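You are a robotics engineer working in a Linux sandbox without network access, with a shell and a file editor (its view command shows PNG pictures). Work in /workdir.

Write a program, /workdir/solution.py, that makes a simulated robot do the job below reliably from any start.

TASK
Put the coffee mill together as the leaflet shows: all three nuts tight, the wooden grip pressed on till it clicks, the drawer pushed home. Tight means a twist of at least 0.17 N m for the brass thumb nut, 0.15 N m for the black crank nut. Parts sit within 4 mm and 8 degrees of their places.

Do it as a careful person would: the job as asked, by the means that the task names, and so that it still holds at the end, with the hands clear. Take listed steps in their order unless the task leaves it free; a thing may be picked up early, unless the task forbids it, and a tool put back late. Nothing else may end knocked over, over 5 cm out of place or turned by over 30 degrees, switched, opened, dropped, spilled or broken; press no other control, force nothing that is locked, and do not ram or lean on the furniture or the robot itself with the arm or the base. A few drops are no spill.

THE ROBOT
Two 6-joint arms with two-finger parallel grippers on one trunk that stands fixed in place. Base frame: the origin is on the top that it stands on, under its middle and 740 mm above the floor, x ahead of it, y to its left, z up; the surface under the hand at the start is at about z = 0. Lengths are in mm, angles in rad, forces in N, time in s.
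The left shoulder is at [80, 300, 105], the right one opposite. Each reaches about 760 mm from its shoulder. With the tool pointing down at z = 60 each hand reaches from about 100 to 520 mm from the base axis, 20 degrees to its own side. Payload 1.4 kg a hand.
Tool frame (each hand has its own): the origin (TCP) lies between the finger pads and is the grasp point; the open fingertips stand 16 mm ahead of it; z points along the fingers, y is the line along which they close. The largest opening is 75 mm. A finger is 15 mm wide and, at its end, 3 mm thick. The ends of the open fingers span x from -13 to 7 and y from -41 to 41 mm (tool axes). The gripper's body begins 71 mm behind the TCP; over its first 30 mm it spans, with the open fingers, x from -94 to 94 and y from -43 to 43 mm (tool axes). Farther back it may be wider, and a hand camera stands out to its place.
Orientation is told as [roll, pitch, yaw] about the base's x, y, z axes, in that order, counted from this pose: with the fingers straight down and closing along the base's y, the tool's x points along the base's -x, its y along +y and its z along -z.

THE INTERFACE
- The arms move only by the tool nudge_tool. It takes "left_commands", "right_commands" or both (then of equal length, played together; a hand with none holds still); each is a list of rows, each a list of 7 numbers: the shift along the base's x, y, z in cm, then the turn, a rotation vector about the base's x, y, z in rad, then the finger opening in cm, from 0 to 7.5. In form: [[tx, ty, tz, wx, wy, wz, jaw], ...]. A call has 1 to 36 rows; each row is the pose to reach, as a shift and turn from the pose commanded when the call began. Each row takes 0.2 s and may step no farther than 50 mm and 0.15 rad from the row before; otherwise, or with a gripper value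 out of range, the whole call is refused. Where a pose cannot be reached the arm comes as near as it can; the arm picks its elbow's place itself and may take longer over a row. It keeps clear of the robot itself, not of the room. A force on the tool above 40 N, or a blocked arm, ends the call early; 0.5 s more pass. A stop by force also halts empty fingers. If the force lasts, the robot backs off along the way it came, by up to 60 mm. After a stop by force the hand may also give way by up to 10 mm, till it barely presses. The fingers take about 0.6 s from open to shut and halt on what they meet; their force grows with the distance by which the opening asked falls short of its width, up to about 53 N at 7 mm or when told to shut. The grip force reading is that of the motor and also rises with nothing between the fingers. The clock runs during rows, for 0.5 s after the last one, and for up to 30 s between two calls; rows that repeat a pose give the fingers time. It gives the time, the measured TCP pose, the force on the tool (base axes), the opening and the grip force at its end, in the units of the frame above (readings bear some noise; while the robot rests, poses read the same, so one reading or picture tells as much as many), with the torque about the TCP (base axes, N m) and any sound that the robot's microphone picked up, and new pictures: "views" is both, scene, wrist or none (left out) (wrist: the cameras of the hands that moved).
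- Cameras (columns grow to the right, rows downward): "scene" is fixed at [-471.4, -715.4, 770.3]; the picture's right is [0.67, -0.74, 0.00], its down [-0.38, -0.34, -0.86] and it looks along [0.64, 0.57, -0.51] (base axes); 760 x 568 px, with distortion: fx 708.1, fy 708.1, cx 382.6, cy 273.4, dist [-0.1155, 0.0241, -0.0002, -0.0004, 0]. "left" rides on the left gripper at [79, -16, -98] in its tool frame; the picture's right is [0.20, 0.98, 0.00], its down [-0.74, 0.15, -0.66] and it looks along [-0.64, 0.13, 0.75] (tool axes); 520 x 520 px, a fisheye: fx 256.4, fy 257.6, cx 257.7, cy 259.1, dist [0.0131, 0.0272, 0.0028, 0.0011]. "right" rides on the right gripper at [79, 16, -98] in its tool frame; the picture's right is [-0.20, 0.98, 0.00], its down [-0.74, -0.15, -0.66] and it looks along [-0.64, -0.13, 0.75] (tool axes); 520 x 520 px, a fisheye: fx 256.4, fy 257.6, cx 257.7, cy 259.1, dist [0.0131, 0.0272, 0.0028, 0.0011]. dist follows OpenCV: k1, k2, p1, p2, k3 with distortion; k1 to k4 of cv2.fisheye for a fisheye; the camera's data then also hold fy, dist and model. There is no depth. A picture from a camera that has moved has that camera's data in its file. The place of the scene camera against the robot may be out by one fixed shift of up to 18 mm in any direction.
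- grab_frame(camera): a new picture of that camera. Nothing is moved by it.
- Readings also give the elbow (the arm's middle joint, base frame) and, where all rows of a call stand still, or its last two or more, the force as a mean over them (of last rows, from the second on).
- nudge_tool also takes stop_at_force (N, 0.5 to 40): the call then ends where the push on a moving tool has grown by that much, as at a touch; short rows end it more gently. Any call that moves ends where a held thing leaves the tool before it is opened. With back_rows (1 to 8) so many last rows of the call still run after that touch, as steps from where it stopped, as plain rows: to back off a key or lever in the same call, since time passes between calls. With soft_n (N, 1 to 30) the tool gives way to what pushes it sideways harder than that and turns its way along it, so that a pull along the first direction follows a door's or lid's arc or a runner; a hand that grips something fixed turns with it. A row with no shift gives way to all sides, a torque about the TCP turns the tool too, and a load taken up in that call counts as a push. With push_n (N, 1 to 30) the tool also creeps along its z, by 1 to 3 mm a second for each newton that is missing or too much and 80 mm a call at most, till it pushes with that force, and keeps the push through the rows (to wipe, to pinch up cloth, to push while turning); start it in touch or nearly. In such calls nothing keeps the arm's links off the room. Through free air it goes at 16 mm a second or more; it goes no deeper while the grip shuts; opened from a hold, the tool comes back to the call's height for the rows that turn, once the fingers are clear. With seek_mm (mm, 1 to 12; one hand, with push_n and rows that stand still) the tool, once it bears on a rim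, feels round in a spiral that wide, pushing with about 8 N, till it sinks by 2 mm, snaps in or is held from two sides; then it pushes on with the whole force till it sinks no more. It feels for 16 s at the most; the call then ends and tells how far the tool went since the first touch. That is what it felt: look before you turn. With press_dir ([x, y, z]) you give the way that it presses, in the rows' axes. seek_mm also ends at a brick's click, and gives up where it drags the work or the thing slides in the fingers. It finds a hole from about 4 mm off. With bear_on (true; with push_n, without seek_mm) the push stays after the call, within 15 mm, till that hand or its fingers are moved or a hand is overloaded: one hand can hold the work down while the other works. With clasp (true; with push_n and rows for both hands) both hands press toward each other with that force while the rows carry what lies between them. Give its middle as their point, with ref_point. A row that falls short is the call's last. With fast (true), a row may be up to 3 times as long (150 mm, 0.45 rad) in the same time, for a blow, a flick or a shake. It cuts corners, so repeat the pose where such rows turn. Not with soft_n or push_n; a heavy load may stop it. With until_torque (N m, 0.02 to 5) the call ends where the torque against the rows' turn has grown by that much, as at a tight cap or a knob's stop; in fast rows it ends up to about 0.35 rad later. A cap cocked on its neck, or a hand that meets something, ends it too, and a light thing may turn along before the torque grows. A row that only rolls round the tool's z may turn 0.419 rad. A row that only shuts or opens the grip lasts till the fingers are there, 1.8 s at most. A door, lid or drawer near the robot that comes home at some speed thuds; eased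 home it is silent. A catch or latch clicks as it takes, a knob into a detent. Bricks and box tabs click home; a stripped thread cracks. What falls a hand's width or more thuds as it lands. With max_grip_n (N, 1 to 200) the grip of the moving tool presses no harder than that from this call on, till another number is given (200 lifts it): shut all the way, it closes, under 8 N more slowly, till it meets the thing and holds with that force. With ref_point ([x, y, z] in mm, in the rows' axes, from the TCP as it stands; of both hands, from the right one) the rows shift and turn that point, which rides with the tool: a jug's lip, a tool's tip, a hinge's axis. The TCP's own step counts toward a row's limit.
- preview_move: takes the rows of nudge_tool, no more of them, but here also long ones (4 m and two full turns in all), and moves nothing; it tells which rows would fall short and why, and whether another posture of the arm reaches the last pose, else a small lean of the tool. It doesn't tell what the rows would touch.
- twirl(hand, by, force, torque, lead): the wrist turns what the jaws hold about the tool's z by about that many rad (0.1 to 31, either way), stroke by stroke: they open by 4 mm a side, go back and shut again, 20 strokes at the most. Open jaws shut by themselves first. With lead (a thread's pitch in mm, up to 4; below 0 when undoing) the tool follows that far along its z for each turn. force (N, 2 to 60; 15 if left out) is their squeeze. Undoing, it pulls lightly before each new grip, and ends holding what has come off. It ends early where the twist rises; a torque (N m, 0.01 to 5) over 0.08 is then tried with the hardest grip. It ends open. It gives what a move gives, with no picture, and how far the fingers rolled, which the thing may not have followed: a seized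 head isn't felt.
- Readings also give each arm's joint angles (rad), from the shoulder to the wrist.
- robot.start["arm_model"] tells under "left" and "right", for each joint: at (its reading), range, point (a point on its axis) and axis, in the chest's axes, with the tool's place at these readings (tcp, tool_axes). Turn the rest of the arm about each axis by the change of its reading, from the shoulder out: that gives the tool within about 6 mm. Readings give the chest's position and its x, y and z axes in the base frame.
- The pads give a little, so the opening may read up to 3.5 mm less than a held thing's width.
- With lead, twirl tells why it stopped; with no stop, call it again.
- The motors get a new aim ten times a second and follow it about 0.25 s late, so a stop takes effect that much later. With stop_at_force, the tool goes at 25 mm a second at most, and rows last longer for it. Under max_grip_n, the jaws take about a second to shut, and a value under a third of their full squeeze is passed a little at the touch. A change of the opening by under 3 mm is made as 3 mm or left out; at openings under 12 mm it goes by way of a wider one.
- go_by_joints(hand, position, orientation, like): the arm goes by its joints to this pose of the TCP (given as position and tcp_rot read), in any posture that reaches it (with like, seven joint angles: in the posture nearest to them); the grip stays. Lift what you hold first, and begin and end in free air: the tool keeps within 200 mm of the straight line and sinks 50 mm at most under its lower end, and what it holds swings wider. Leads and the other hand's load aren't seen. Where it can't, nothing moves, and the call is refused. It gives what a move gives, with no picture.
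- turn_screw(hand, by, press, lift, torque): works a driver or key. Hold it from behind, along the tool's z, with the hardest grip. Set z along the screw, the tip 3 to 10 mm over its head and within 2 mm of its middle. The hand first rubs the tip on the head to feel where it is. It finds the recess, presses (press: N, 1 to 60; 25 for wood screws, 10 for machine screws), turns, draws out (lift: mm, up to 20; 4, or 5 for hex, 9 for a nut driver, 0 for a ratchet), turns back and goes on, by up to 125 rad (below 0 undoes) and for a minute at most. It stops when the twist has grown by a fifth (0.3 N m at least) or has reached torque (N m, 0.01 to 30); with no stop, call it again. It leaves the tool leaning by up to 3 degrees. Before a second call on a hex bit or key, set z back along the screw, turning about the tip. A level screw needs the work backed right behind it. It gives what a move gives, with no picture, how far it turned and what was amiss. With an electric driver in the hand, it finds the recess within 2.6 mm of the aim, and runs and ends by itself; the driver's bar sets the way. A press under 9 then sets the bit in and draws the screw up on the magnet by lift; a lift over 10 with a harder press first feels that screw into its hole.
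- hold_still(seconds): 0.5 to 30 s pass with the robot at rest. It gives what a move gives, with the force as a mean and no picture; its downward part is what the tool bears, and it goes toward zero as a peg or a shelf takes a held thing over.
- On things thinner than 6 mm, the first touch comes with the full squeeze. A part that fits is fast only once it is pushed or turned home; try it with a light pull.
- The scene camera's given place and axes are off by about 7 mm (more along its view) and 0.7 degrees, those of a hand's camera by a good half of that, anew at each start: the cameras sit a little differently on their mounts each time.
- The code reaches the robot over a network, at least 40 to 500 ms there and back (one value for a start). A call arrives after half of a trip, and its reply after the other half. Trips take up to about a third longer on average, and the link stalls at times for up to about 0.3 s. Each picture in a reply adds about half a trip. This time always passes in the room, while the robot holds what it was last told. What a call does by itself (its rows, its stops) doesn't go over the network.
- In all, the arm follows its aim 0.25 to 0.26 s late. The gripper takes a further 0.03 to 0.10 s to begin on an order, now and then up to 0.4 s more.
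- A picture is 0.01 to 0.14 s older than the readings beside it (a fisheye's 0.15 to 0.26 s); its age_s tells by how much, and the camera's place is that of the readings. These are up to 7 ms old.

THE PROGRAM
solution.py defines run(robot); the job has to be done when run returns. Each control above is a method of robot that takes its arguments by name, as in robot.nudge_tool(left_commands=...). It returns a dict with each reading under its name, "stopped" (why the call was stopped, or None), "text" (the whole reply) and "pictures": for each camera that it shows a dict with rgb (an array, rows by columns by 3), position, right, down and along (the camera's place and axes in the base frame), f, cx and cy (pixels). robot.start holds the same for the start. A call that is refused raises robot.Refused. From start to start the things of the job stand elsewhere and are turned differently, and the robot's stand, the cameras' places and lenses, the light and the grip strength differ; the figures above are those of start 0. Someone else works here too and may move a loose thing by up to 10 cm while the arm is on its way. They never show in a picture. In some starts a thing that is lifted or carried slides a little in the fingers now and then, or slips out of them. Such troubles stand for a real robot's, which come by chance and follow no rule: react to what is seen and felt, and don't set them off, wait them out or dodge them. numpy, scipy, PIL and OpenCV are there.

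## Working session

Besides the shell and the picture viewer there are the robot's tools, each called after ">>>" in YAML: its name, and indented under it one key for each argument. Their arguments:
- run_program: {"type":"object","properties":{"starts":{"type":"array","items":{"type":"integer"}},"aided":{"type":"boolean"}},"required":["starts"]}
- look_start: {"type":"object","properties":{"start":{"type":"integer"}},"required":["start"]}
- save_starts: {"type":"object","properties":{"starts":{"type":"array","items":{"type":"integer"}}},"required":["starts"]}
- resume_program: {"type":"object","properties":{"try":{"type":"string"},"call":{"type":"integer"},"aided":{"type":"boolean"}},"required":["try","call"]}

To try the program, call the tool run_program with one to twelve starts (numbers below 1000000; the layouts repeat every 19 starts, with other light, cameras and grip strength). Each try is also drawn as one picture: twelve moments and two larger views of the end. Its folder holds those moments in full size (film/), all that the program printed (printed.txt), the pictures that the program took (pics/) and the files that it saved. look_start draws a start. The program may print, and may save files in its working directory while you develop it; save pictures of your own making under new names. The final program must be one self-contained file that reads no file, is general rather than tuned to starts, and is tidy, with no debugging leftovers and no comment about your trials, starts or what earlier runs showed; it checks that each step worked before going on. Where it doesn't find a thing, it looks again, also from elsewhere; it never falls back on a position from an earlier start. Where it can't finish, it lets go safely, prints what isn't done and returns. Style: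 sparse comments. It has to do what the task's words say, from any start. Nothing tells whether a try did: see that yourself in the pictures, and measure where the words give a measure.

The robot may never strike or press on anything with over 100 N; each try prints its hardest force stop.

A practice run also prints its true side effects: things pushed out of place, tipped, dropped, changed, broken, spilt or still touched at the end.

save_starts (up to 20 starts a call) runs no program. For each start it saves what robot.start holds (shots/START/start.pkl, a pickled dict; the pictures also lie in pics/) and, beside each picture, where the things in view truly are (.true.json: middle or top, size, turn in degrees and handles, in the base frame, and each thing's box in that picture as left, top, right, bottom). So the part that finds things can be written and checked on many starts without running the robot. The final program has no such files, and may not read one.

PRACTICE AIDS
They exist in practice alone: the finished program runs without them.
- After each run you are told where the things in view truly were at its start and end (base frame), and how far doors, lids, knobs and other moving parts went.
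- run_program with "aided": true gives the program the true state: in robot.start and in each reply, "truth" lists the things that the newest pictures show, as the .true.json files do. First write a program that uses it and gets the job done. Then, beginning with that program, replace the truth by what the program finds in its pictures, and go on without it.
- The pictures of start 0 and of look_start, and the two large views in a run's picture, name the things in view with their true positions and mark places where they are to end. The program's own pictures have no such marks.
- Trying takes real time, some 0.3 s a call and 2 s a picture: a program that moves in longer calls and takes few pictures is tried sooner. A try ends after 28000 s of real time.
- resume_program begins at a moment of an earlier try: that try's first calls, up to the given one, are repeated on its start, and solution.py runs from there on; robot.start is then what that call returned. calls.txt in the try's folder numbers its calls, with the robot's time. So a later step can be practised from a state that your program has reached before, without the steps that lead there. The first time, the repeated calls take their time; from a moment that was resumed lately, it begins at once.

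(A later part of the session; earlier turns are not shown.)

```bash
cd /workdir/dev; sed -n 1,330p job.py
```

```text
PITCH = 1.0
MILL_GYRATION = 60.0
LET_GO_EARLY = ('washer', 'grip', 'drawer')
SEATED = vec(0.7, 0.7, 4, 0.05, 0.05, 0.05)
ASIDE = [np.zeros(3)] * 3 + [rz(2.4 * k)[:, 0] * (0.6 + 0.11 * k) for k in range(15)]
DRAWER_ASIDE = [(0, 0.8), (0, -0.6), (0, 2), (1.6, 0.5), (-1.6, 0.5), (0, -2), (3, 0), (-3, 0)]


class Job(Handler):
    watched = False
    clicked = False

    def park(self, arm):
        self.watched = False
        super().park(arm)

    def seat(self, name):
        T = pose(p=UP * SEATS[kind(name)].height)
        if name == 'grip':
            return self.world.things['crank'] @ shifted(T, (CRANK_ARM, 0, 0))
        if name == 'drawer':
            T = shifted(T, (0, -59.7, 0))
        if name == 'hopper':
            T = T @ pose(rz(np.pi / 4))
        if kind(name) == 'nut':
            T = shifted(T, STUDS[int(name[3]) - 1])
        return self.world.things['body'] @ T

    def axes(self, name):
        """Two directions across a part's way onto its seat, and the one in which its height is counted."""
        return self.world.things['body'][:3, :3] @ rx(np.pi / 2) if name == 'drawer' else np.eye(3)

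    def play(self, name):
        return {name: np.kron(np.eye(2), self.axes(name)) * SEATED}

    def offset(self, arm):
        """Where the held part is, counted from its seat."""
        return (arm.part[:3, 3] - self.seat(arm.held)[:3, 3]) @ self.axes(arm.held)

    def height(self, arm):
        return self.offset(arm)[2]

    def has_way(self, name, way):
        others = Obstacles(self.scene(name, 'body')[1:])
        return all(others.clearance(carry(shifted(self.seat(name), way * share), load_balls(name))) > 0 for share in (0.5, 0.75, 1))

    def planner(self, name, turns=(0,), extra=lambda arm, T, grasp, obstacles: 0):
        """A function that plans the carry of a part from a start to its seat."""
        sort, (_, way, _, short) = kind(name), SEATS[kind(name)]
        lowest, out = short * (name in LET_GO_EARLY), self.axes(name)[:, 2]

        def plan(start, arms=self.arms, choices=grasps(sort)):
            obstacles = Obstacles(self.scene(name))
            goals = [shifted(self.seat(name) @ pose(rz(turn)), out * lowest) for turn in turns]
            if name == 'drawer' and not self.has_way(name, out * (way + 12)):
                return None

            def cost(arm, T, grasp):
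                place = place_cost(arm, T, grasp.width, obstacles, out * (way + 14 - lowest))
                return place and total([place, extra(arm, T, grasp, obstacles)])

            return plan_carry(arms, sort, start, choices, lambda g: [T for goal in goals for T in spun(sort, goal, g.pose)], cost, obstacles)

        return plan

    def bring(self, name, **choice):
        """Fetches a part to just above its seat. Returns the arm, and the hand's pose for each height above it."""
        _, way, _, short = SEATS[kind(name)]
        lowest, out = short * (name in LET_GO_EARLY), self.axes(name)[:, 2]
        plan = self.fetch(name, self.planner(name, **choice))
        arm, spin = plan.arm, pose(rz(heading_of(inv(self.seat(name)) @ plan.place @ inv(plan.grasp.pose))))

        def aim(height):
            level = pose(arm.anchor[:3, :3], arm.anchor[:3, :3] @ arm.grasp[:3, :3].T @ arm.grasp[:3, 3])
            return shifted(self.seat(name) @ spin @ (arm.grasp if LOOKS[kind(name)][2] else level), out * height)

        self.go_to_mill(arm, shifted(aim(way + 14), 25 * UP * (name == 'drawer')))
        point = self.seat(name)[:3, 3] + UP * (25 if name == 'drawer' else way + 6)
        self.watched = name != 'washer' and self.watch(arm, [arm.tool, aim(way / 2), aim(lowest)], point)
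        if self.watched:
            self.cross_check(arm)
        return arm, aim

    def measure(self, arm, search=False, check=False):
        anchor = arm.anchor
        self.observe(arm, False, search)
        if self.watched and (check or arm.anchor is not anchor):
            self.cross_check(arm)
        #D note('   at', self.offset(arm), np.degrees(tilt_of(arm.part)), arm.get('contact_force'), [t[:4] for t in truth(self, TRUE[kind(arm.held)]) if t[0][2] > 60 or arm.held == 'drawer'])
        return self.offset(arm)

    def sink(self, arm, gate, floor):
        """Lowers the held part for as long as it follows, in short steps near the gate."""
        height = self.height(arm)
        while height > floor + 1:
            step = min(height - floor, 3.5 if height > gate - 4.5 else 12)
            stop = arm.slide(shifted(arm.tool, -step * UP), 2, push=TOUCH, stop_at_force=13)
            before, height = height, self.height(arm)
            #D note('   sink', before, height, stop and 'STOP')
            if stop or before - height < 0.36 * step:
                break

    def pass_gate(self, arm, aim, gate):
        """Lowers the held part past a height at which it may be held up, trying again a little to the side if it is."""
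        sort, off, bias, entered = kind(arm.held), self.offset(arm), np.zeros(3), False
        end, last, thread = SEATS[sort].short, gate == SEATS[sort].gates[-1], sort in ('nut', 'cap')
        floor = end - 0.7 if last else gate - 5.5
        proof = (gate - end) / 2 if gate - end < 5 else min(0.62 * (gate - end), 4.5 if last else 3.2)
        lean = np.zeros(3) if last else self.world.things['spindle'][:3, 2] * [1, 1, 0]
        centre = lean * (gate + 66) * (1 if np.linalg.norm(lean) > 0.03 else 0.3)
        for misses, aside in enumerate(centre + ASIDE):
            through = gate - max(proof - 0.15 * misses * (end == 0), 1.2)
            if off[2] < through and (not last or np.hypot(*off[:2]) < 3.5):
                return
            if off[2] > gate + 11:
                arm.slide(shifted(aim(gate + 5), aside), 4, look=True, push=TOUCH, stop_at_force=13)
                off = self.measure(arm)
                if off[2] > gate + 11:
                    arm.line(shifted(arm.tool, 4 * UP), 4, look=True)
                    off = self.measure(arm, True)
                    continue
            entered = through <= off[2] < gate - 1.3 and not entered
            if entered:
                aside, via, goal = centre, [], max(off[2] - 3.5, floor)
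            else:
                high, goal = max(off[2], gate + 3), gate - 2.5 - min(0.3 * misses, SHAPES[sort].radius / 20, 2)
                via = [shifted(arm.tool, (high - off[2]) * UP), *(shifted(aim(height), aside - bias) for height in (high, gate + 2))]
            arm.slide(shifted(aim(goal), aside - bias), 2, via, push=TOUCH, stop_at_force=13)
            #D note('   push on' if entered else '   peck', gate, (aside - bias)[:2], self.offset(arm), arm.reply['stopped'] and 'STOP')
            if self.height(arm) < (off[2] - 1.2 if entered else gate - 0.5):
                self.sink(arm, gate, floor)
            off = self.offset(arm)
            if last or off[2] >= through:
                off = self.measure(arm, off[2] >= through, thread or misses % 3 == 2)
                #D off[2] < through or note('   HELD UP')
            error = (off - aside) * [1, 1, 0]
            bias = np.clip(bias + 0.5 * error * (np.linalg.norm(error) > 2), -2.5, 2.5)
        raise Trouble(f'the {LABELS[sort]} does not go down')

    def insert(self, arm, aim):
        for gate in SEATS[kind(arm.held)].gates:
            self.pass_gate(arm, aim, gate)

    def mark(self, name, T, height=0.0):
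        """Notes that a part sits at a height above its seat, turned like T."""
        seat = self.seat(name)
        self.world.mark_fitted(name, shifted(seat @ pose(rz(heading_of(inv(seat) @ T))), self.axes(name)[:, 2] * height))

    def let_go(self, arm, height=0.0):
        name, T = arm.held, arm.part
        arm.release(4)
        self.leave(arm, name, T, height)

    def leave(self, arm, name, T, height=0.0):
        """Lifts the open hand off a part, and checks that the part sits at that height."""
        self.mark(name, T, height)
        arm.line(shifted(arm.tool, UP * 30), 7, look=True)
        if not self.is_on(name, height, self.observe(arm, False, **self.play(name))):
            raise Trouble(f'the {LABELS[kind(name)]} does not sit in its place')

    def is_on(self, name, height=0.0, sight=None):
        """Whether a part that was let go on its seat is seen there, from one side or another. If not, it counts as loose."""
        world, views, near = self.world, [], self.nearest(self.seat(name)[:3, 3])
        if name not in world.fitted:
            return False
        for arm in (near, near, self.other(near)):
            sight = sight or self.look_at(arm, middle(name, world.things[name]), views, **self.play(name))
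            T = world.things[name]
            off = change(self.seat(name), T)[:3] @ self.axes(name) - height * UP
            #D note('check', name, sight.score[name], off, np.degrees(tilt_of(T)), [t[:4] for t in truth(self, TRUE[kind(name)]) if t[0][2] > 60 or name == 'drawer'])
            self.mark(name, T, height)
            if (sight.score[name] or 0) > 0.28 and np.hypot(*off[:2]) < 3 and abs(off[2]) < 3.5 and tilt_of(T) < 0.13:
                return True
            views.append(sight.view)
            sight = None
        del world.fitted[name]
        guesses = [shifted(world.things[name], (up - height) * UP) for up in range(0, SEATS[kind(name)].way + 3, 3)]
        merit, T = best_guess(views, kind(name), guesses, [1.5, 1.5, 1.5, 0.06, 0.06, 0.06])
        if merit > 5:
            world.things[name] = T
            world.perched.add(name)
        return False

    def find_spindle(self):
        """Looks from two sides how the spindle leans."""
        self.mark('spindle', self.world.things['spindle'])
        seat, views = self.world.things['spindle'], []
        for _ in range(2):
            views.append(self.look_at(self.nearest(seat[:3, 3]), apply(seat, (0, 0, 80)), views).view)
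        leans = (0.045,) if 'hopper' in self.world.fitted else (0.05, 0.1)
        guesses = [seat] + [seat @ pose(rot(rz(way * np.pi / 5)[:, 0] * lean)) for lean in leans for way in range(10)]
        self.world.mark_fitted('spindle', best_guess(views, 'spindle', guesses, [0.4, 0.4, 0.5, 0.02, 0.02, 0.3])[1])
        #D note('spindle top', self.world.things['spindle'][:2, 2] * 110, [t[:4] for t in truth(self, 'burr spindle') + truth(self, 'mill body')]); show(views[-1], {'spindle': self.world.things['spindle']}, 'find')

    def put_on(self, name):
        if not self.is_on(name):
            if name in ('hopper', 'bush'):
                self.find_spindle()
            arm, aim = self.bring(name)
            self.insert(arm, aim)
            if name == 'bush':
                self.mark('spindle', self.world.things['spindle'])
            self.let_go(arm)

    def start_nut(self, name):
        """Sets a nut on its thread and gives it a first turn."""
        short = SEATS[kind(name)].short

        def stroke(arm, T, grasp, obstacles):
            angle = abs(grasp.tilt) <= 50 and span(arm, shifted(T, short * UP), self.seat(name)[:3, 3], grasp.width, obstacles, -2.4)
            return 5 / angle if angle > 0.95 else None

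        arm, aim = self.bring(name, extra=stroke)
        self.insert(arm, aim)
        self.use(arm)
        centre = self.seat(name)[:3, 3]
        angle = span(arm, aim(short), centre, arm.gap, self.obstacles(arm), -2.4)
        arm.swing(centre, -angle, 0.5, push=-2 * UP, until_torque=0.2)
        #D note('   first stroke', angle, arm.reply['stopped'], arm.part[:3, 3] - centre, arm.get('contact_force'))
        self.let_go(arm, short)

    def tighten(self, name, torque, plan):
        """Screws a nut down stroke by stroke, till two firm strokes in a row have met the torque."""
        arm, width, stroke, world = plan.arm, plan.grasp.width, plan.cost, self.world
        hold = inv(self.seat(name)) @ plan.place
        arm.jaw = opened(width)
        self.go_to_mill(arm, shifted(plan.place, 35 * UP), **{name: SEATED})
        height = np.clip(world.things[name][2, 3] - self.seat(name)[2, 3], 0, 7)
        arm.line(shifted(self.seat(name) @ hold, (height + 10) * UP), look=True)
        self.observe(arm, False, **{name: SEATED * 0.5})
        centre, start, firm, met = self.seat(name)[:3, 3], self.seat(name) @ hold, False, 0
        #D note('tighten', name, arm.side, stroke, plan.grasp.tilt, height)
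        arm.line(shifted(start, height * UP), 4)
        for _ in range(int(56 / stroke) + 8):
            arm.settle(shifted(start, height * UP), 2.0, 1)
            arm.set_jaw(0, 60 if firm else 15)
            if abs(arm.gap - width) > 4:
                raise Trouble(f'the fingers missed the {LABELS[kind(name)]}')
            if firm:
                stop = arm.swing(centre, -min(stroke, 1.1), step=0.028, until_torque=torque)
            else:
                stop = arm.swing(centre, -stroke, stroke / 2 / np.pi * PITCH + 0.6, until_torque=0.14)
            angle = wrap(heading_of(start @ inv(arm.tool)) - stroke / 2) + stroke / 2
            #D note('   turn', _, firm, stop and stop[:60], angle, (arm.tool @ inv(plan.grasp.pose))[:3, 3] - centre, arm.get('contact_force'), arm.get('torque')[2], arm.gap)
            arm.set_jaw(opened(width))
            met = met + 1 if firm and stop and 'torque' in stop else 0
            if met == 2:
                return self.leave(arm, name, self.seat(name))
            #D if stop: arm.snap(); note('   true', [t[:4] for t in truth(self, TRUE[kind(name)]) + truth(self, 'mill crank') if t[0][2] > 60])
            firm, height = bool(stop), max(height - angle / 2 / np.pi * PITCH, 0)
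            arm.trace([turned(shifted(start, height * UP), -a, centre) for a in np.linspace(angle, 0, int(abs(angle) / 0.11) + 2)[1:]])
        raise Trouble(f'the {LABELS[kind(name)]} does not come tight')

    def screw_on_nut(self, name):
        if not self.is_on(name, 3):
            self.start_nut(name)
        plan = plan_strokes(self.arms, 'nut', self.seat(name), Obstacles(self.scene(name)))
        if plan.cost < 0.5:
            raise Trouble('no hand can turn the thumb nut')
        self.use(plan.arm)
        self.tighten(name, 0.3, plan)

    def far_side(self):
        """The heading from the spindle toward the shoulder that is farther from it."""
        centre = self.seat('crank')[:3, 3]
        x, y, _ = shoulder(self.other(self.nearest(centre)).side) - centre
        return np.arctan2(y, x + 130)

    def put_on_crank(self):
        """Rests the crank on the spindle's square, and turns it till it drops on."""
        if self.is_on('crank'):
            return
        centre, quarter = self.seat('crank')[:3, 3], 1.75

        def swing(arm, T, grasp, obstacles):
            if span(arm, shifted(T, 3 * UP), centre, grasp.width, obstacles, -quarter) == quarter:
                return 3 * wrap(heading_of(T @ inv(grasp.pose)) - quarter - self.far_side()) ** 2

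        arm, aim = self.bring('crank', turns=np.arange(24) * np.pi / 12, extra=swing)
        self.insert(arm, aim)
        self.use(arm).swing(self.seat('crank')[:3, 3], -quarter, step=0.05, push_n=4, press_dir=[0, 0, -1])
        #D note('   swung', self.height(arm))
        arm.play([vec(0, 0, 1.5, 0, 0, 0)])
        self.sink(arm, 10, -0.7)
        if self.measure(arm)[2] > 5:
            raise Trouble("the crank does not drop onto the spindle's square")
        self.let_go(arm)

    def find_crank(self):
        """Looks which way the crank points."""
        world, centre, views = self.world, self.seat('crank')[:3, 3], []
        near = self.nearest(centre)
        for arm in (near, self.other(near), near):
            views.append(self.look_at(arm, centre + 10 * UP, views, far=200).view)
            world.turn_crank(0)
            crank = world.things['crank']
            guesses = [turned(crank, angle, centre) for angle in np.arange(0, 2 * np.pi, 0.1)]
            merit, T = best_guess(views[-1:], 'crank', guesses, [0.7, 0.7, 0.7, 0.04, 0.04, 0.06])
            if merit > 1.2:
                return world.turn_crank(heading_of(T @ inv(crank)))
        raise Trouble('the crank was not seen on the spindle')

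    def fork(self, arm, crank, obstacles):
        """The best pose for open fingers on both sides of the crank's end."""
        def cost(option):
            T, price = option
            return total([price, *(strain(arm, backed(T, by), [30], obstacles, 1.5) for by in (0, 45))])

        frames = [(hand_frame(np.pi + yaw, tilt), 3 * yaw ** 2 + 3 * (tilt - 1.2) ** 2)
                  for yaw in (0, -0.3, 0.3, -0.55, 0.55) for tilt in (0.7, 0.95, 1.2, 1.45)]
        _, best = cheapest([(backed(crank @ pose(R, (CRANK_ARM, 0, 11)), 2), price) for R, price in frames], cost)
        return best and best[0]

    def plan_cap(self):
        plans = []
        for arm in self.arms:
            T = self.fork(arm, self.world.things['crank'], Obstacles(self.scene()))
            if T is not None:
                obstacles = Obstacles(self.scene('cap') + arm.bulk(arm.solve(T), 30))
                plans.append((plan_strokes([self.other(arm)], 'cap', self.seat('cap'), obstacles), arm, T))
        return max((p for p in plans if p[0].cost > 1.3), key=lambda p: p[0].cost, default=None)

    def screw_on_cap(self):
        world = self.world
        if not self.is_on('cap', 2.5):
            self.start_nut('cap')
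        self.find_crank()
        found = self.plan_cap()
        if found is None:
            self.turn_crank(self.far_side())
```

```bash
cd /workdir/dev; sed -n 331,641p job.py
```

```text
            found = self.plan_cap()
        if found is None:
            raise Trouble('no hand can hold the crank while the other turns its nut')
        plan, helper, T = found
        fork = inv(world.things['crank']) @ T
        self.use(helper).jaw = 56
        self.go_to_mill(helper, backed(T, 45))
        helper.line(backed(world.things['crank'] @ fork, 25), look=True)
        self.observe(helper, False)
        helper.line(world.things['crank'] @ fork, 4)
        helper.set_jaw(0, 10)
        #D note('fork', helper.gap)
        if helper.gap < 4:
            raise Trouble("the fingers missed the crank's end")
        helper.set_jaw(helper.gap + 4)
        self.tighten('cap', 0.28, plan)
        self.park(plan.arm)
        helper.set_jaw(44)
        helper.line(backed(helper.tool, 45))

    def turn_crank(self, heading):
        """Takes the crank by its end and turns it, in as many goes as it takes."""
        world = self.world
        for _ in range(6):
            crank, centre = world.things['crank'], self.seat('crank')[:3, 3]
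            angle = wrap(heading - heading_of(crank))
            #D note('turn crank', np.degrees(angle))
            if abs(angle) < 0.05:
                return
            name = 'grip' if 'grip' in world.fitted else 'crank'
            point, width = ((CRANK_ARM, 0, 35), 28.8) if name == 'grip' else ((CRANK_ARM, 0, 20), 7.9)
            obstacles = Obstacles(self.scene('crank', 'grip'))

            def cost(option):
                arm, T = option
                place = place_cost(arm, T, opened(width), obstacles, 40 * UP)
                return place and place + 12 * (abs(angle) - span(arm, T, centre, width, obstacles, angle))

            poses = [backed(crank @ pose(hand_frame(yaw, tilt), point), 11) for yaw in np.arange(18) * np.pi / 9 for tilt in (0.3, 0.55, 0.8, 1.05)]
            _, best = cheapest([(arm, T) for arm in self.arms for T in poses], cost)
            if best is None:
                break
            arm, T = best
            hold, turn = inv(crank) @ T, np.sign(angle) * span(arm, T, centre, width, obstacles, angle)
            self.use(arm).jaw = width + 20
            self.go_to_mill(arm, shifted(T, 40 * UP))
            arm.line(world.things['crank'] @ hold, 5)
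            arm.set_jaw(0, 12)
            start = arm.tool
            arm.swing(self.seat('crank')[:3, 3], turn, step=0.07, stop_at_force=20)
            world.turn_crank(heading_of(arm.tool @ inv(start)))
            arm.set_jaw(width + 14)
            arm.line(shifted(arm.tool, 40 * UP), 7, look=True)
            self.observe(arm, False)
        raise Trouble('the crank could not be turned')

    def point_crank(self):
        self.find_crank()
        self.turn_crank(heading_of(self.world.things['body']))

    def press_on_grip(self):
        """Drops the grip onto the crank's pin, takes it from above and presses till it clicks."""
        self.find_crank()
        if not self.is_on('grip', 1):
            self.clicked = False
            arm, aim = self.bring('grip')
            self.insert(arm, aim)
            self.let_go(arm, 2)
            #D checkpoint(self, 'gripon')
        if self.clicked:
            return
        seat, obstacles = self.seat('grip'), Obstacles(self.scene('grip'))

        def cost(option):
            arm, grasp, T = option
            place = place_cost(arm, T, opened(grasp.width), obstacles, 45 * UP)
            return place and place + 10 * np.sum(give(arm.side, arm.solve(T), -100 * UP) ** 2)

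        _, best = cheapest([(arm, grasp, T) for arm in self.arms for grasp in grasps('grip', range(5, 45, 5), (4,))
                            for T in spun('grip', seat, grasp.pose)], cost)
        if best is None:
            self.point_crank()
            raise Trouble('no hand can press the grip')
        arm, grasp, T = best
        self.use(arm).jaw = opened(grasp.width)
        self.go_to_mill(arm, shifted(T, 45 * UP))
        arm.line(shifted(self.seat('grip') @ inv(seat) @ T, 3 * UP), 5)
        arm.sounds.clear()
        arm.set_jaw(0, 60)
        start = arm.q
        for force in (6, 11, 15, 18, 22, 26, 30):
            arm.follow([start] * 3, push=-force * UP)
            #D note('press', force, change(arm.real(start), arm.tool), arm.get('contact_force'), arm.sounds[-1], arm.gap)
            if any('snap' in sound or 'click' in sound for sound in arm.sounds):
                self.clicked = True
                arm.release(7)
                return self.leave(arm, 'grip', seat)
        raise Trouble('the grip did not click')

    def start_drawer(self):
        """Rests the drawer's back on the ledge of the opening, and slides it half way in."""
        _, gate, _, short = SEATS['drawer']
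        arm, aim = self.bring('drawer')

        def at(out, aside, up):
            return shifted(aim(out), self.axes('drawer') @ vec(aside, up, 0))

        for aside, up in DRAWER_ASIDE:
            for out, hover in ((9, 6), (6, 3), (4.5, 1.5), (3.5, 0.8), (3, 0.4), (2.5, 0)):
                arm.line(at(gate + out, aside, up + hover), 4, look=True)
                self.measure(arm, check=out == 4.5)
                back = apply(inv(self.seat('drawer')) @ arm.part, (0, gate, 0))
                #D note('   back', back)
                if hover < 2 and abs(back[0] - aside) < 0.7:
                    break
            for out in (gate - 11, gate - 27, short):
                arm.slide(at(out, aside * (out > gate - 12), up), 3, look=True, push=TOUCH, stop_at_force=13)
                if self.measure(arm)[2] > out + 8:
                    #D note('   HELD UP')
                    break
            if self.height(arm) < short + 14:
                self.mark('drawer', arm.part, self.height(arm))
                arm.release(4)
                return arm.line(shifted(arm.tool, UP * 35), 7)
            arm.line(shifted(arm.tool, self.axes('drawer')[:, 2] * (gate + 6 - self.height(arm))), 4)
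        raise Trouble('the drawer does not go into its opening')

    def find_drawer(self):
        """Looks how far the drawer stands out of the mill. If it is not seen there, it counts as loose."""
        world, views, mill = self.world, [], self.world.things['body']
        point = apply(mill, (0, -80, 35))
        near = self.nearest(point)
        world.fitted.pop('drawer', None)
        for arm in (near, self.other(near), near):
            views.append(self.look_at(arm, point, views, lambda eye: 12 * abs(facing(mill, eye) - 0.45)).view)
            seat, out = self.seat('drawer'), self.axes('drawer')[:, 2]
            merit, T = best_guess(views[-1:], 'drawer', [shifted(seat, out * far) for far in range(0, 80, 4)], [1.5, 1.5, 1.5, 0.04, 0.04, 0.02])
            #D note('   drawer', merit, change(seat, T)[:3] @ self.axes('drawer'), [t[:4] for t in truth(self, 'drawer') + truth(self, 'body')]); show(views[-1], {'body': world.things['body'], 'drawer': T}, 'find')
            if merit > 1.5:
                far = max(change(seat, T)[:3] @ out, 0)
                self.mark('drawer', T, far)
                return far
        raise Trouble('the drawer was not seen in the mill')

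    def plan_push(self, points, out, far, obstacles, pushed):
        """The best hand, and its pose with the fingertips on one of the points of an upright face at the end of a push."""
        balls, pushed = hand_balls(0) - [2.5, 0, 12, 0], Obstacles(placed(pushed, pose(p=-2 * out)))

        def touching(R, point):
            P = balls[:, :3] @ R.T
            depth = (balls[:, 3] - P @ out)[P[:, 2] < 26 + balls[:, 3] / 2].max()
            return pose(R, point - R @ vec(2.5, 0, 12) + out * depth)

        def cost(option):
            arm, T = option
            if margin(arm.solve(T)) > 0 and pushed.clearance(carry(T, hand_balls(0))) > 0:
                stages = ((0, 0), (far / 2, 0), (far + 14, 0), (far + 14, 35))
                return total([2 + 2 * T[:3, 2] @ out, *(strain(arm, shifted(T, out * by + UP * up), [0], obstacles, 3) for by, up in stages)])

        frames = [rz(np.arctan2(out[1], out[0]) + yaw) @ ry(-tilt) @ rx(lean) @ DOWN for yaw in np.arange(24) * np.pi / 12
                  for tilt in (0, 0.3, 0.5, 0.7, 0.9) for lean in np.linspace(-0.6, 0.6, 7)]
        poses = [touching(R, point) for R in frames for point in points if R[:, 2] @ out < 0.1]
        return cheapest([(arm, T) for arm in self.arms for T in poses], cost)[1]

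    def push(self, arm, T, out, far, forces):
        """Comes down in front of something that stands far out, and pushes it till the hand is at T. Returns what is left."""
        #D note('push', arm.side, np.degrees(np.arccos(-T[2, 2])), T[:3, 2] @ out, far)
        self.use(arm).jaw = 0
        self.go_to_mill(arm, shifted(T, (far + 14) * out + 35 * UP))
        arm.line(shifted(T, (far + 14) * out), 7)
        for force in forces:
            arm.slide(T, 3, push=-force * out, stop_at_force=force + 13)
            left = np.clip(change(T, arm.tool)[:3] @ out, 0, far)
            #D note('   pushed', force, change(T, arm.tool), arm.get('contact_force'), arm.sounds[-1], arm.reply['stopped'])
            if left < 2:
                break
        arm.line(shifted(arm.tool, 12 * out), 5)
        arm.line(shifted(arm.tool, 35 * UP))
        return left

    def push_drawer(self, far, force):
        """Pushes the drawer in with shut fingertips beside its knob, part of the way first if no hand has room for more."""
        out = self.axes('drawer')[:, 2]
        for left in (0, far / 2):
            goal = shifted(self.seat('drawer'), left * out)
            best = self.plan_push(apply(goal, [(x, -6, 23) for x in (-25, 25)]), out, far - left, Obstacles(self.scene('drawer')),
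                                  placed(BULK['drawer'] + [block(-13, 13, -27, -7, 9, 35)], goal))
            if best:
                return self.mark('drawer', goal, left + self.push(*best, out, far - left, [force]))
        raise Trouble("no hand can reach the drawer's front")

    def drawer_has_room(self, T, slack):
        """Whether the drawer could be brought to the mill if that stood at T, or a little off it."""
        world, mill = self.world, self.world.things['body']

        def works(way):
            world.put_mill(T @ pose(p=slack * vec(*way, 0)))
            found = self.planner('drawer')(None)
            world.put_mill(mill)
            return found

        return all(map(works, ((0, -1), (1, 0), (-1, 0), (0, 0))))

    def make_room(self):
        """Pushes the mill a little way, or round a little, so that the drawer has a way into it. Returns whether it did."""
        world, mill = self.world, self.world.things['body']
        fixed, obstacles = Obstacles(world.fixed()[1:]), Obstacles(self.scene('body'))
        for far, slack in ((14, 4), (21, 4), (29, 4), (38, 4), (12, 0), (20, 0), (28, 0), (38, 0)):
            for face in (mill @ pose(rz(k * np.pi / 2)) for k in range(4)):
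                for aside in (0, -42, 42)[int(face[:3, 1] @ mill[:3, 1] > 0.5):]:
                    share = far / (MILL_GYRATION ** 2 + aside ** 2)
                    step = np.r_[face[:3, 1] * share * MILL_GYRATION ** 2, 0, 0, share * aside]
                    T = moved(mill, step)
                    goal, (off, angle) = T @ inv(mill) @ face, apart(T, world.home)
                    if off > 40 or angle > 0.4 or fixed.clearance(carry(T, load_balls('body'))) < 2:
                        continue
                    best = self.drawer_has_room(moved(mill, 0.85 * step), slack) and self.plan_push(
                        [apply(goal, (aside, -57.2, 32))], -goal[:3, 1], far, obstacles, placed(BULK['body'], T))
                    if best:
                        #D note('make room', far, aside, step)
                        left = self.push(*best, -goal[:3, 1], far, range(6, 22, 2))
                        world.put_mill(moved(mill, step * (1 - left / far)))
                        self.back_off(best[0])
                        self.locate_mill(0.45)
                        return True
        return False

    def close_drawer(self):
        if 'drawer' not in self.world.fitted:
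            for slack in (2.5, 2, 1):
                if self.drawer_has_room(self.world.things['body'], slack) or not self.make_room():
                    break
            self.start_drawer()
            #D checkpoint(self, 'drawerin')
        far = self.find_drawer()
        for force in (3.5, 4.5, 5.5, 6.5):
            self.push_drawer(far, force)
            far = self.find_drawer()
            if far < 1.5:
                return
        raise Trouble('the drawer does not go home')

    def back_off(self, arm):
        """Takes the hand, and what it holds, straight out of where it was working."""
        if arm.held:
            far, axes = SEATS[kind(arm.held)].way + 14 - self.height(arm), self.axes(arm.held)
            if 0 < far < 125 and np.hypot(*(change(self.seat(arm.held), arm.part)[:3] @ axes)[:2]) < 15:
                arm.slide(shifted(arm.tool, far * axes[:, 2]), 5, stop_at_force=20)
        elif arm.jaw < 1:
            arm.release(7)
        obstacles = self.obstacles(arm)
        if arm.clearance(arm.q, obstacles) < 12:
            ways = [arm.solve(shifted(backed(arm.tool, back), up * UP)) for back, up in ((0, 35), (20, 20), (35, 0), (0, 15))]
            ways = [q for q in ways if margin(q) > 0]
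            if ways:
                arm.slide(arm.real(max(ways, key=lambda q: min(arm.clearance(q, obstacles), 12))), 6, stop_at_force=20)

    def withdraw(self):
        """Leaves both hands empty and out of the way."""
        for arm in self.arms:
            try:
                self.back_off(arm)
            except Trouble:
                pass
            for name, T in arm.lost.items():
                self.world.things[name] = shifted(T, (self.world.support(T[:3, 3]) - T[2, 3]) * UP)
            arm.lost.clear()
        for arm in self.arms:
            if arm.held:
                self.lay_aside(arm)
        for arm in self.arms:
            self.park(arm)

    def attempt(self, *steps, tries=6):
        """Runs a step, starting it afresh after a trouble. Returns the last trouble if it never works."""
        for again in range(tries):
            try:
                if again:
                    self.withdraw()
                    if self.world:
                        self.locate_mill()
                return steps[0](*steps[1:]) and None
            except Exception as error:
                trouble = error
                #D if not isinstance(error, Trouble) or len(_troubles) > 6: raise
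                #D note('TROUBLE', error if isinstance(error, Trouble) else traceback.format_exc()); checkpoint(self, 'trouble'); _troubles.append('%d %s' % (_calls[0], str(error)[:60]))
        return trouble


def run(robot):
    job = Job(robot)
    #D job = resumed(job)
    steps = [('finding the parts', job.survey),
             *((LABELS[name], job.put_on, name) for name in ('ring', 'spindle', 'hopper')),
             ('first thumb nut', job.screw_on_nut, 'nut1'), ('second thumb nut', job.screw_on_nut, 'nut2'),
             *((LABELS[name], job.put_on, name) for name in ('bush', 'cover')),
             ('crank', job.put_on_crank), ('washer', job.put_on, 'washer'), ('crank nut', job.screw_on_cap),
             ('wooden grip', job.press_on_grip), ('pointing the crank', job.point_crank), ('drawer', job.close_drawer)]
    for k, (label, *step) in enumerate(steps):
        #D if k < getattr(job, 'step', 0): continue
        #D job.step = k; note('=====', k, label); checkpoint(job, 'step%d' % k)
        trouble = job.attempt(*step)
        if trouble and k < len(steps) - 3:
            print(f'Stopped because {trouble}. Not done:', ', '.join(step[0] for step in steps[k:]))
            break
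        if trouble:
            print(f'Not done, because {trouble}:', label)
    try:
        job.withdraw()
    except Trouble as trouble:
        print('The hands could not be cleared away:', trouble)
```

```bash
cd /workdir/dev; cat survey.py
```

```text
# Heading from the shoulder, distance, height, tilt, lean and roll of the right hand; the left one mirrors them.
SURVEY = [(0, 290, 200, 14, 0, 0), (-12, 170, 195, 12, 0, 0), (15, 210, 195, 10, -6, -75), (22, 330, 195, 18, -8, -60),
          (38, 400, 190, 24, 0, 0), (48, 330, 205, 38, 12, 20), (58, 240, 200, 12, 0, 0), (45, 260, 195, 10, 8, 70),
          (12, 300, 195, 14, 10, 65)]
UNKNOWN = [block(-300, 900, -900, 900, -50, 0), block(100, 420, -200, 520, 0, 125), block(480, 900, -300, 420, 0, 270)]
HAND_PLAY = vec(2, 2, 1.5, 0.007, 0.007, 0.007)
MILL_PLAY = vec(3, 3, 0.02)
HELD_PLAY = vec(0.7, 0.3, 0.5, 0.012, 0.012, 0.015)
SLIP_PLAY = vec(1.5, 0.4, 1.0, 0.015, 0.04, 0.02)
CROSS_PLAY = vec(2.5, 0.4, 2.5, 0.012, 0.03, 0.015, 0.5, 0.5, 0.5)
PADS = vec(0, 0, 6)
PIVOTS = dict(spindle=(0, 0, 0), crank=(0, 0, 6))
CRANK_PLAY = vec(0.5, 0.5, 0.3, 0.025, 0.025, 0.04)
Sight = namedtuple('Sight', 'view score')
Guess = namedtuple('Guess', 'merit score pose')
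LOOSE = 'hopper drawer cover dish spindle ring crank washer nut1 nut2 cap bush grip'.split()


def survey_pose(side, heading, distance, height, tilt, lean, roll):
    s = 1 if side == 'right' else -1
    heading, tilt, lean, roll = np.radians([s * heading, tilt, s * lean, s * roll])
    return pose(rz(heading) @ ry(-tilt) @ rx(lean) @ DOWN @ rz(-roll),
                shoulder(side) * [1, 1, 0] + rz(heading) @ vec(distance, 0, height))


def parked(side):
    return vec(0.75 if side == 'left' else -0.75, -0.25, 1.55, 1.2, 0, 0)


def middle(name, T):
    return apply(T, SHAPES[kind(name)].middle)


def finger_poses(tool, gap):
    return [tool @ np.diag([1, side, 1, 1]) @ pose(p=(0, gap / 2, 0)) for side in (1, -1)]


def finger_screens(arm, view):
    return [(FINGER, inv(view.C) @ T) for T in finger_poses(arm.tool, arm.gap)]


def best_of(guesses):
    return max(guesses, key=lambda guess: guess[0])


def pitches(name):
    return np.array([0, -1, 1, -2, 2]) * min(4 / SHAPES[kind(name)].radius, 0.17)


def long_slides(arm):
    reach = min(0.6 * SHAPES[kind(arm.held)].radius + 4, 28)
    return [np.r_[way * far, 0, 0, 0] for way in (-arm.tool[2, :3], UP) for far in np.arange(6, reach, 3)]


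def oddness(A, B):
    """What a fit has to gain for a held part to count as moved from A to B."""
    angle = apart(A, B)[1]
    return 0.004 * np.linalg.norm(apply(B @ inv(A), PADS) - PADS) + 0.2 * angle + 0.1 * (1 - np.exp(-(angle / 0.07) ** 2))


def slipped(arm, view):
    """The hold that the hand took, or another one if a slide in the fingers fits the picture clearly better."""
    shape, down, part = SHAPES[kind(arm.held)], -arm.tool[2, :3], inv(arm.anchor)

    def tried(start, play=SLIP_PLAY):
        T = moved(part, start, PADS)
        f = fit([(view, shape)], lambda x: [inv(arm.mount) @ moved(T, x, PADS)], play, reaches=(5, 3, 2))
        T = moved(T, f.x, PADS)
        return Guess(f.score[0] - oddness(part, T), f.score, T)

    kept = tried(np.zeros(6), HELD_PLAY)
    starts = [np.r_[slide * down, 0, turn, 0] for slide in (0, 4, -4, 8) for turn in pitches(arm.held)]
    best = best_of(map(tried, starts + long_slides(arm) * int(kept.score[0] < 0.36)))
    #D note('slipped', kept.merit, best.merit, best.score, change(part, best.pose))
    return inv(best.pose) if best.merit > kept.merit + 0.07 and best.score[0] > 0.31 else arm.anchor


def two_view_hold(arm, view):
    """The hold that best fits both the hand's own last picture and one from the side; None if that shows too little."""
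    shape, part, outer = SHAPES[kind(arm.held)], inv(arm.grasp), inv(view.C) @ arm.tool
    ray = unit(apply(part, shape.middle) - arm.mount[:3, 3])

    def tried(start, slid=False):
        def poses(x):
            U = moved(T, x, PADS)
            return [outer @ shifted(U, np.cross(ray, x[6:])), inv(arm.mount) @ U]

        T = moved(part, start, PADS)
        f = fit([(view, shape), (arm.seen, shape)], poses, CROSS_PLAY, reaches=(6, 3, 2))
        U = moved(T, f.x, PADS)
        depth = ray @ (apply(U, shape.middle) - apply(T if slid else part, shape.middle))
        merit = (f.score - 0.25) @ [min(f.seen[0] / 60, 1), 0.6] - oddness(part, U) - 0.003 * depth ** 2
        return Guess(merit, f.score * (f.seen > 20), U)

    best = best_of(tried(np.r_[ray * by, 0, turn, 0]) for by in (0, -3.5, 3.5) for turn in pitches(arm.held))
    if best.score.max() < 0.36:
        best = best_of([best, *(tried(start, True) for start in long_slides(arm))])
    #D note('   cross', best.score, change(part, best.pose), change(part, best.pose)[:3] @ ray)
    return inv(best.pose) if best.score[0] > 0.3 else None


def best_guess(views, name, guesses, play):
    """The merit and the pose of the guess from which a part fits the views best."""
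    def tried(T):
        f = fit([(view, SHAPES[name]) for view in views], lambda x: [inv(view.C) @ moved(T, x) for view in views], play, reaches=(6, 3, 2))
        return (f.score - 0.2) @ f.seen ** 0.5, moved(T, f.x)

    found = [tried(T) for T in guesses]
    #D note('guesses', name, np.array(sorted(f[0] for f in found)[::-1][:6]))
    return best_of(found)


class Lookout:
    """Both arms, and what their cameras find."""

    def __init__(self, robot):
        self.robot, self.readings = robot, dict(robot.start)
        self.arms = [Arm(robot, side, self.readings) for side in ('right', 'left')]
        self.world, self.sweeps = None, 0
        for arm in self.arms:
            other = self.other(arm)
            arm.neighbours = Obstacles(BASES + other.bulk(parked(other.side), 75))

    def other(self, arm):
        return self.arms[arm is self.arms[0]]

    def scene(self, *without):
        return self.world.fixed() + self.world.bulk(*without) if self.world else UNKNOWN

    def obstacles(self, arm, *without):
        other = self.other(arm)
        return Obstacles(self.scene(arm.held, *without) + other.bulk(other.q, other.gap))

    def airspace(self, arm):
        """The obstacles for travel, which keeps above low things wherever they may have been put."""
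        return Obstacles(self.obstacles(arm).items + [block(-400, 1000, -900, 900, -60, 28)])

    def park(self, arm):
        if np.abs(arm.q - parked(arm.side)).max() > 0.1:
            arm.travel(parked(arm.side), self.airspace(arm))

    def use(self, arm):
        self.park(self.other(arm))
        return arm

    def nearest(self, point):
        return min(self.arms, key=lambda arm: np.linalg.norm(point - shoulder(arm.side)))

    def sweep(self, arm):
        self.use(arm)
        views, aside = [], (0, 9, -8)[self.sweeps // 2 % 3]
        self.sweeps += 1
        for k, (heading, *place) in enumerate(SURVEY):
            arm.jaw = (75, 50, 30)[k % 3]
            q = arm.solve(survey_pose(arm.side, heading + aside, *place))
            if margin(q) > 0 and arm.route(q, self.obstacles(arm)):
                arm.travel(q, self.obstacles(arm), look=True)
                views.append(arm.snap())
        return views

    def survey(self):
        views, first = [], {arm: [] for arm in self.arms}
        if not self.sweeps:
            first = {arm: [arm.view()] for arm in self.arms}
            for arm in self.arms:
                arm.play([vec(-10, 0, 12, 0, 0, 0), vec(-20, 0, 40, 0, -0.12, 0), vec(-30, 0, 70, 0, -0.24, 0)])
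        for arm in self.arms:
            seen = first[arm] + self.sweep(arm)
            fit_mount(arm, seen[:7])
            views += map(arm.prepare, seen)
        marks = [(SHAPES['board'], T) for T in rough_calibration(views, self.arms)]
        world = World(calibrate(views, self.arms, marks, (8, 5, 3, 2))[0])
        mills = search('body', views, world, *world.region())
        if not mills:
            raise Trouble('the mill was not found')
        marks = [(SHAPES['board'], T) for T in world.boards] + [(SHAPES['body'], mills[0].pose)]
        *boards, mill = calibrate(views, self.arms, marks, (10, 8, 5, 3, 2, 2))[0]
        world = World(boards)
        world.put_mill(face_studs(flat(*mill[:2, 3], heading_of(mill)), best_views(views, middle('body', mill), 14)))
        world.bases = [placed([item], arm.base)[0] for item, arm in zip(BASES, self.arms)]
        for view in views:
            view.screens = [(SHAPES['body'], inv(view.C) @ world.things['body'])]
        world.things['leaflet'] = find_leaflet(views, world).pose
        for least in (0.33, 0.2):
            for name in (name for name in LOOSE if name not in world.things):
                found = search(kind(name), views, world, *world.region(), world.holders(name))
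                #D note(name, found and (found[0].edge, middle(name, found[0].pose), np.degrees(tilt_of(found[0].pose))))
                if found and found[0].edge > least:
                    world.set_down(name, found[0].pose)
        self.world = world
        self.face_drawer(views)
        world.home = world.things['body']

    def face_drawer(self, views):
        """Settles on which of its two possible sides the mill has the drawer's opening."""
        ways = [self.world.things['body'] @ pose(rz(turn)) for turn in (0, np.pi)]
        for attempt in range(5):
            votes = [(shows_opening(T, view), k) for k, T in enumerate(ways) for view in views]
            votes = [k if seen else 1 - k for seen, k in votes if seen is not None]
            if votes:
                return self.world.put_mill(ways[int(np.mean(votes) > 0.5)])
            T = min(ways, key=lambda T: -T[0, 1])
            point = apply(T, (0, -75, 22))
            arm = self.nearest(point) if attempt % 2 == 0 else self.other(self.nearest(point))
            views = [self.look_at(arm, point, views[-1:], lambda eye: 12 * max(0.55 - facing(T, eye), 0)).view]
        raise Trouble("the drawer's opening was not found")

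    def look_at(self, arm, point, before=(), rate=lambda eye: 0, far=165, **free):
        """Observes a point from a place unlike those of the views before."""
        def cost(option):
            alike = [unit(option[2] - point) @ unit(view.C[:3, 3] - point) for view in before]
            return option[0] + rate(option[2]) + 12 * max([a - 0.8 for a in alike] + [0])

        obstacles = self.airspace(self.use(arm))
        for _, q, _ in sorted(look_poses(arm, point, obstacles, far), key=cost)[:6]:
            arm.jaw = arm.jaw if arm.held else 75
            if arm.route(q, obstacles):
                arm.travel(q, obstacles, look=True)
                return self.observe(arm, **free)
        raise Trouble(f'the {arm.side} hand cannot look there')

    def observe(self, arm, boards=True, search=False, **free):
        """Takes a picture and fits to it the hand's place, the mill's, the held part's, and those of the free things.

        Each free thing comes with how far it may have moved."""
        world, before = self.world, arm.drift
        arm.drift = np.eye(4)
        view, tool, other = arm.picture(), arm.tool, self.other(arm)
        view.screens = finger_screens(other, view)
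        if search:
            arm.anchor = slipped(arm, view)
        if 'crank' in world.fitted:
            world.turn_crank(0, 0.5)
            free = {'crank': CRANK_PLAY, **free}
        free = {name: np.diag(play) if play.ndim == 1 else play for name, play in free.items()}
        mill, part, hand = world.things['body'], inv(arm.anchor), tool[:3, 3]
        seats = {name: seat for name, seat in dict(world.fitted, body=np.eye(4)).items() if world.shows(name)}
        loose = {name: world.things[name] for name in free if name not in seats}
        marks = [*zip(('board1', 'board2'), world.boards), ('cup', shifted(world.cup, -BOARD * UP))] * boards
        names = [*seats, *loose, *(name for name, _ in marks), *[arm.held] * bool(arm.held)]
        slots = {name: slice(16 + 6 * k, 22 + 6 * k) for k, name in enumerate(free)}

        def own(name, T, x):
            pivot = PIVOTS.get(name, SHAPES[kind(name)].middle)
            return moved(T, free[name] @ x[slots[name]], apply(T, pivot)) if name in free else T

        def state(x):
            base = moved(mill, (*x[6:8], 0, 0, 0, x[8]))
            things = {name: own(name, T, x) for name, T in [*((name, base @ seat) for name, seat in seats.items()), *loose.items()]}
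            if 'grip' in seats:
                things['grip'] = own('grip', things['crank'] @ inv(seats['crank']) @ seats['grip'], x)
            return moved(np.eye(4), x, hand), things, moved(part, x[9:15], PADS)

        def poses(x):
            drift, things, in_hand = state(x)
            inward, held = inv(drift @ view.C), inv(arm.mount) @ in_hand
            held[:3, 3] *= 1 + x[15]
            return [inward @ T for T in [*things.values(), *(T for _, T in marks)]] + [held] * bool(arm.held)

        size = 0.25 / SHAPES[kind(arm.held)].radius if arm.held else 1
        prior = np.r_[HAND_PLAY, MILL_PLAY * (0.01 if other.held else 1), HELD_PLAY, size, np.ones(6 * len(free))]
        start = np.r_[change(tool, before @ tool) * 0.7, np.zeros(len(prior) - 6)]
        items, body = [(view, SHAPES[kind(name)]) for name in names], names.index('body')
        found = fit(items, poses, prior, start, (9, 6, 4, 2, 2))
        if found.score[body] < 0.4 and found.seen[body] > 100 and not boards:
            starts = [np.r_[view.C[:3, :3] @ rz(a)[:, 0] * 8, start[3:]] for a in np.arange(7) * 2 * np.pi / 7]
            others = [fit(items, poses, prior * np.r_[2, 2, 2, np.ones(len(prior) - 3)], x, (9, 6, 4, 2, 2)) for x in starts]
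            #D note('   restart', found.score[body], np.array([f.score[body] for f in others]))
            found = max([found, *others], key=lambda f: f.score[body] + 0.05 * (f is found))
        arm.drift, things, in_hand = state(found.x)
        arm.grasp, arm.seen, view.C = inv(in_hand), view, arm.drift @ view.C
        world.update(things)
        view.screens = [(SHAPES[name], inv(view.C) @ things[name]) for name in ('body', 'hopper') if name in seats]
        view.screens.append((SHAPES['cup'], inv(view.C) @ shifted(world.cup, -BOARD * UP)))
        score = {name: value if seen > 15 else None for name, value, seen in zip(names, found.score, found.seen)}
        #D note('obs', found.x[:6], 'mill', found.x[6:9], *([arm.held, found.x[9:15], found.x[15] * 100] if arm.held else []), *[(n, free[n] @ found.x[k]) for n, k in slots.items()], ' '.join('%s:%d' % (n[:3], v * 100) for n, v in score.items() if v is not None))
        #D last = arm.held or (list(free) or [0])[-1]
        #D last and show(view, {**{n: world.things[n] for n in [*seats, *loose] if n != last}, last: arm.part if arm.held else world.things[last]}, 'obs')
        return Sight(view, score)

    def watch(self, arm, poses, point):
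        """Has the other hand look at a point from the side, clear of the arm at these poses. Returns whether it can."""
        helper, own, joints = self.other(arm), unit(point - apply(poses[-1], arm.mount[:3, 3])), map(arm.solve, poses)
        space = self.airspace(helper)
        obstacles = Obstacles(space.items + [item for q in joints if q is not None for item in arm.bulk(q, arm.gap + 10)])
        corners = apply(poses[-1] @ inv(arm.grasp), load_balls(kind(arm.held))[:, :3])
        fingers = [inv(T) for T in finger_poses(poses[-1], arm.gap)]

        def cost(option):
            ray = unit(point - option[2])
            hidden = np.any([FINGER.hides(apply(T, corners), apply(T, option[2])) for T in fingers], 0).mean()
            return option[0] + 8 * (own @ ray) ** 2 + 6 * ray[2] ** 2 + 5 * hidden ** 2

        helper.jaw = 75
        for _, q, _ in sorted(look_poses(helper, point, obstacles, 175, (20, 35, 50, 65), (10, 25, 39)), key=cost)[:5]:
            if helper.route(q, space):
                try:
                    helper.travel(q, space, look=True)
                except Trouble:
                    break
                #D note('watch', helper.side, apply(helper.tool, helper.mount[:3, 3]) - point, own)
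                return True
        self.park(helper)
        return False

    def cross_check(self, arm):
        """Has the other hand's camera measure what the camera that rides with the held part cannot."""
        name = arm.held
        self.world.things[name] = arm.part
        view, score = self.observe(self.other(arm), False, **{name: vec(2, 2, 2, 0.02, 0.02, 0.02)})
        del self.world.things[name]
        view.screens += finger_screens(arm, view)
        grasp = two_view_hold(arm, view) if (score['body'] or 0) > 0.33 else None
        if grasp is not None:
            arm.grasp = arm.anchor = grasp

    def locate_mill(self, sure=0.3):
        """Makes sure that the mill is where it was, and finds it again if it is not."""
        world, views, was = self.world, [], self.world.things['body']
        centre = middle('body', was)
        near = self.nearest(centre)
        for arm in (near, self.other(near), near):
            sight = self.look_at(arm, centre + 30 * UP, views, far=260)
            if (sight.score['body'] or 0) > sure:
                return
            sight.view.screens = []
            views.append(sight.view)
        found = search('body', views, World(world.boards), centre - 160, centre + 160)
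        if not found or found[0].edge < 0.3:
            raise Trouble('the mill was not found')
        T = found[0].pose
        world.put_mill(flat(*T[:2, 3], heading_of(was) + wrap(heading_of(T) - heading_of(was), np.pi / 2)))

    def look_for(self, name, T, views):
        """Looks closely for a loose thing near T, then round about. Returns whether it is there."""
        centre, world = middle(name, T), self.world
        for reach, least in ((45, 0.37), (130, 0.36), (130, 0.34)):
            views.append(self.look_at(self.nearest(centre), centre, views).view)
            found = search(kind(name), views, world.without(name), centre - reach, centre + reach, [T], 5)
            #D note('locate', name, [(round(f.edge, 2), round(f.merit, 1), int(np.degrees(tilt_of(f.pose)))) for f in found[:4]])
            #D found and show(views[-1], {name: found[0].pose}, 'locate')
            if found and found[0].edge > least:
                world.set_down(name, found[0].pose)
                return True
        return False

    def locate(self, name):
        """Looks for a loose thing where it was, then all over the table."""
        world, views = self.world, []
        if name in world.perched or name in world.things and self.look_for(name, world.things[name], views):
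            return world.things[name]
        for arm in self.arms:
            views += map(arm.prepare, self.sweep(arm))
        tried = []
        for found in search(kind(name), views, world.without(name), *world.region(), world.holders(name)):
            if len(tried) < 3 and all(apart(found.pose, T)[0] > 60 for T in tried):
                tried.append(found.pose)
                if self.look_for(name, found.pose, []):
                    return world.things[name]
        raise Trouble(f'the {LABELS[kind(name)]} was not found')
```

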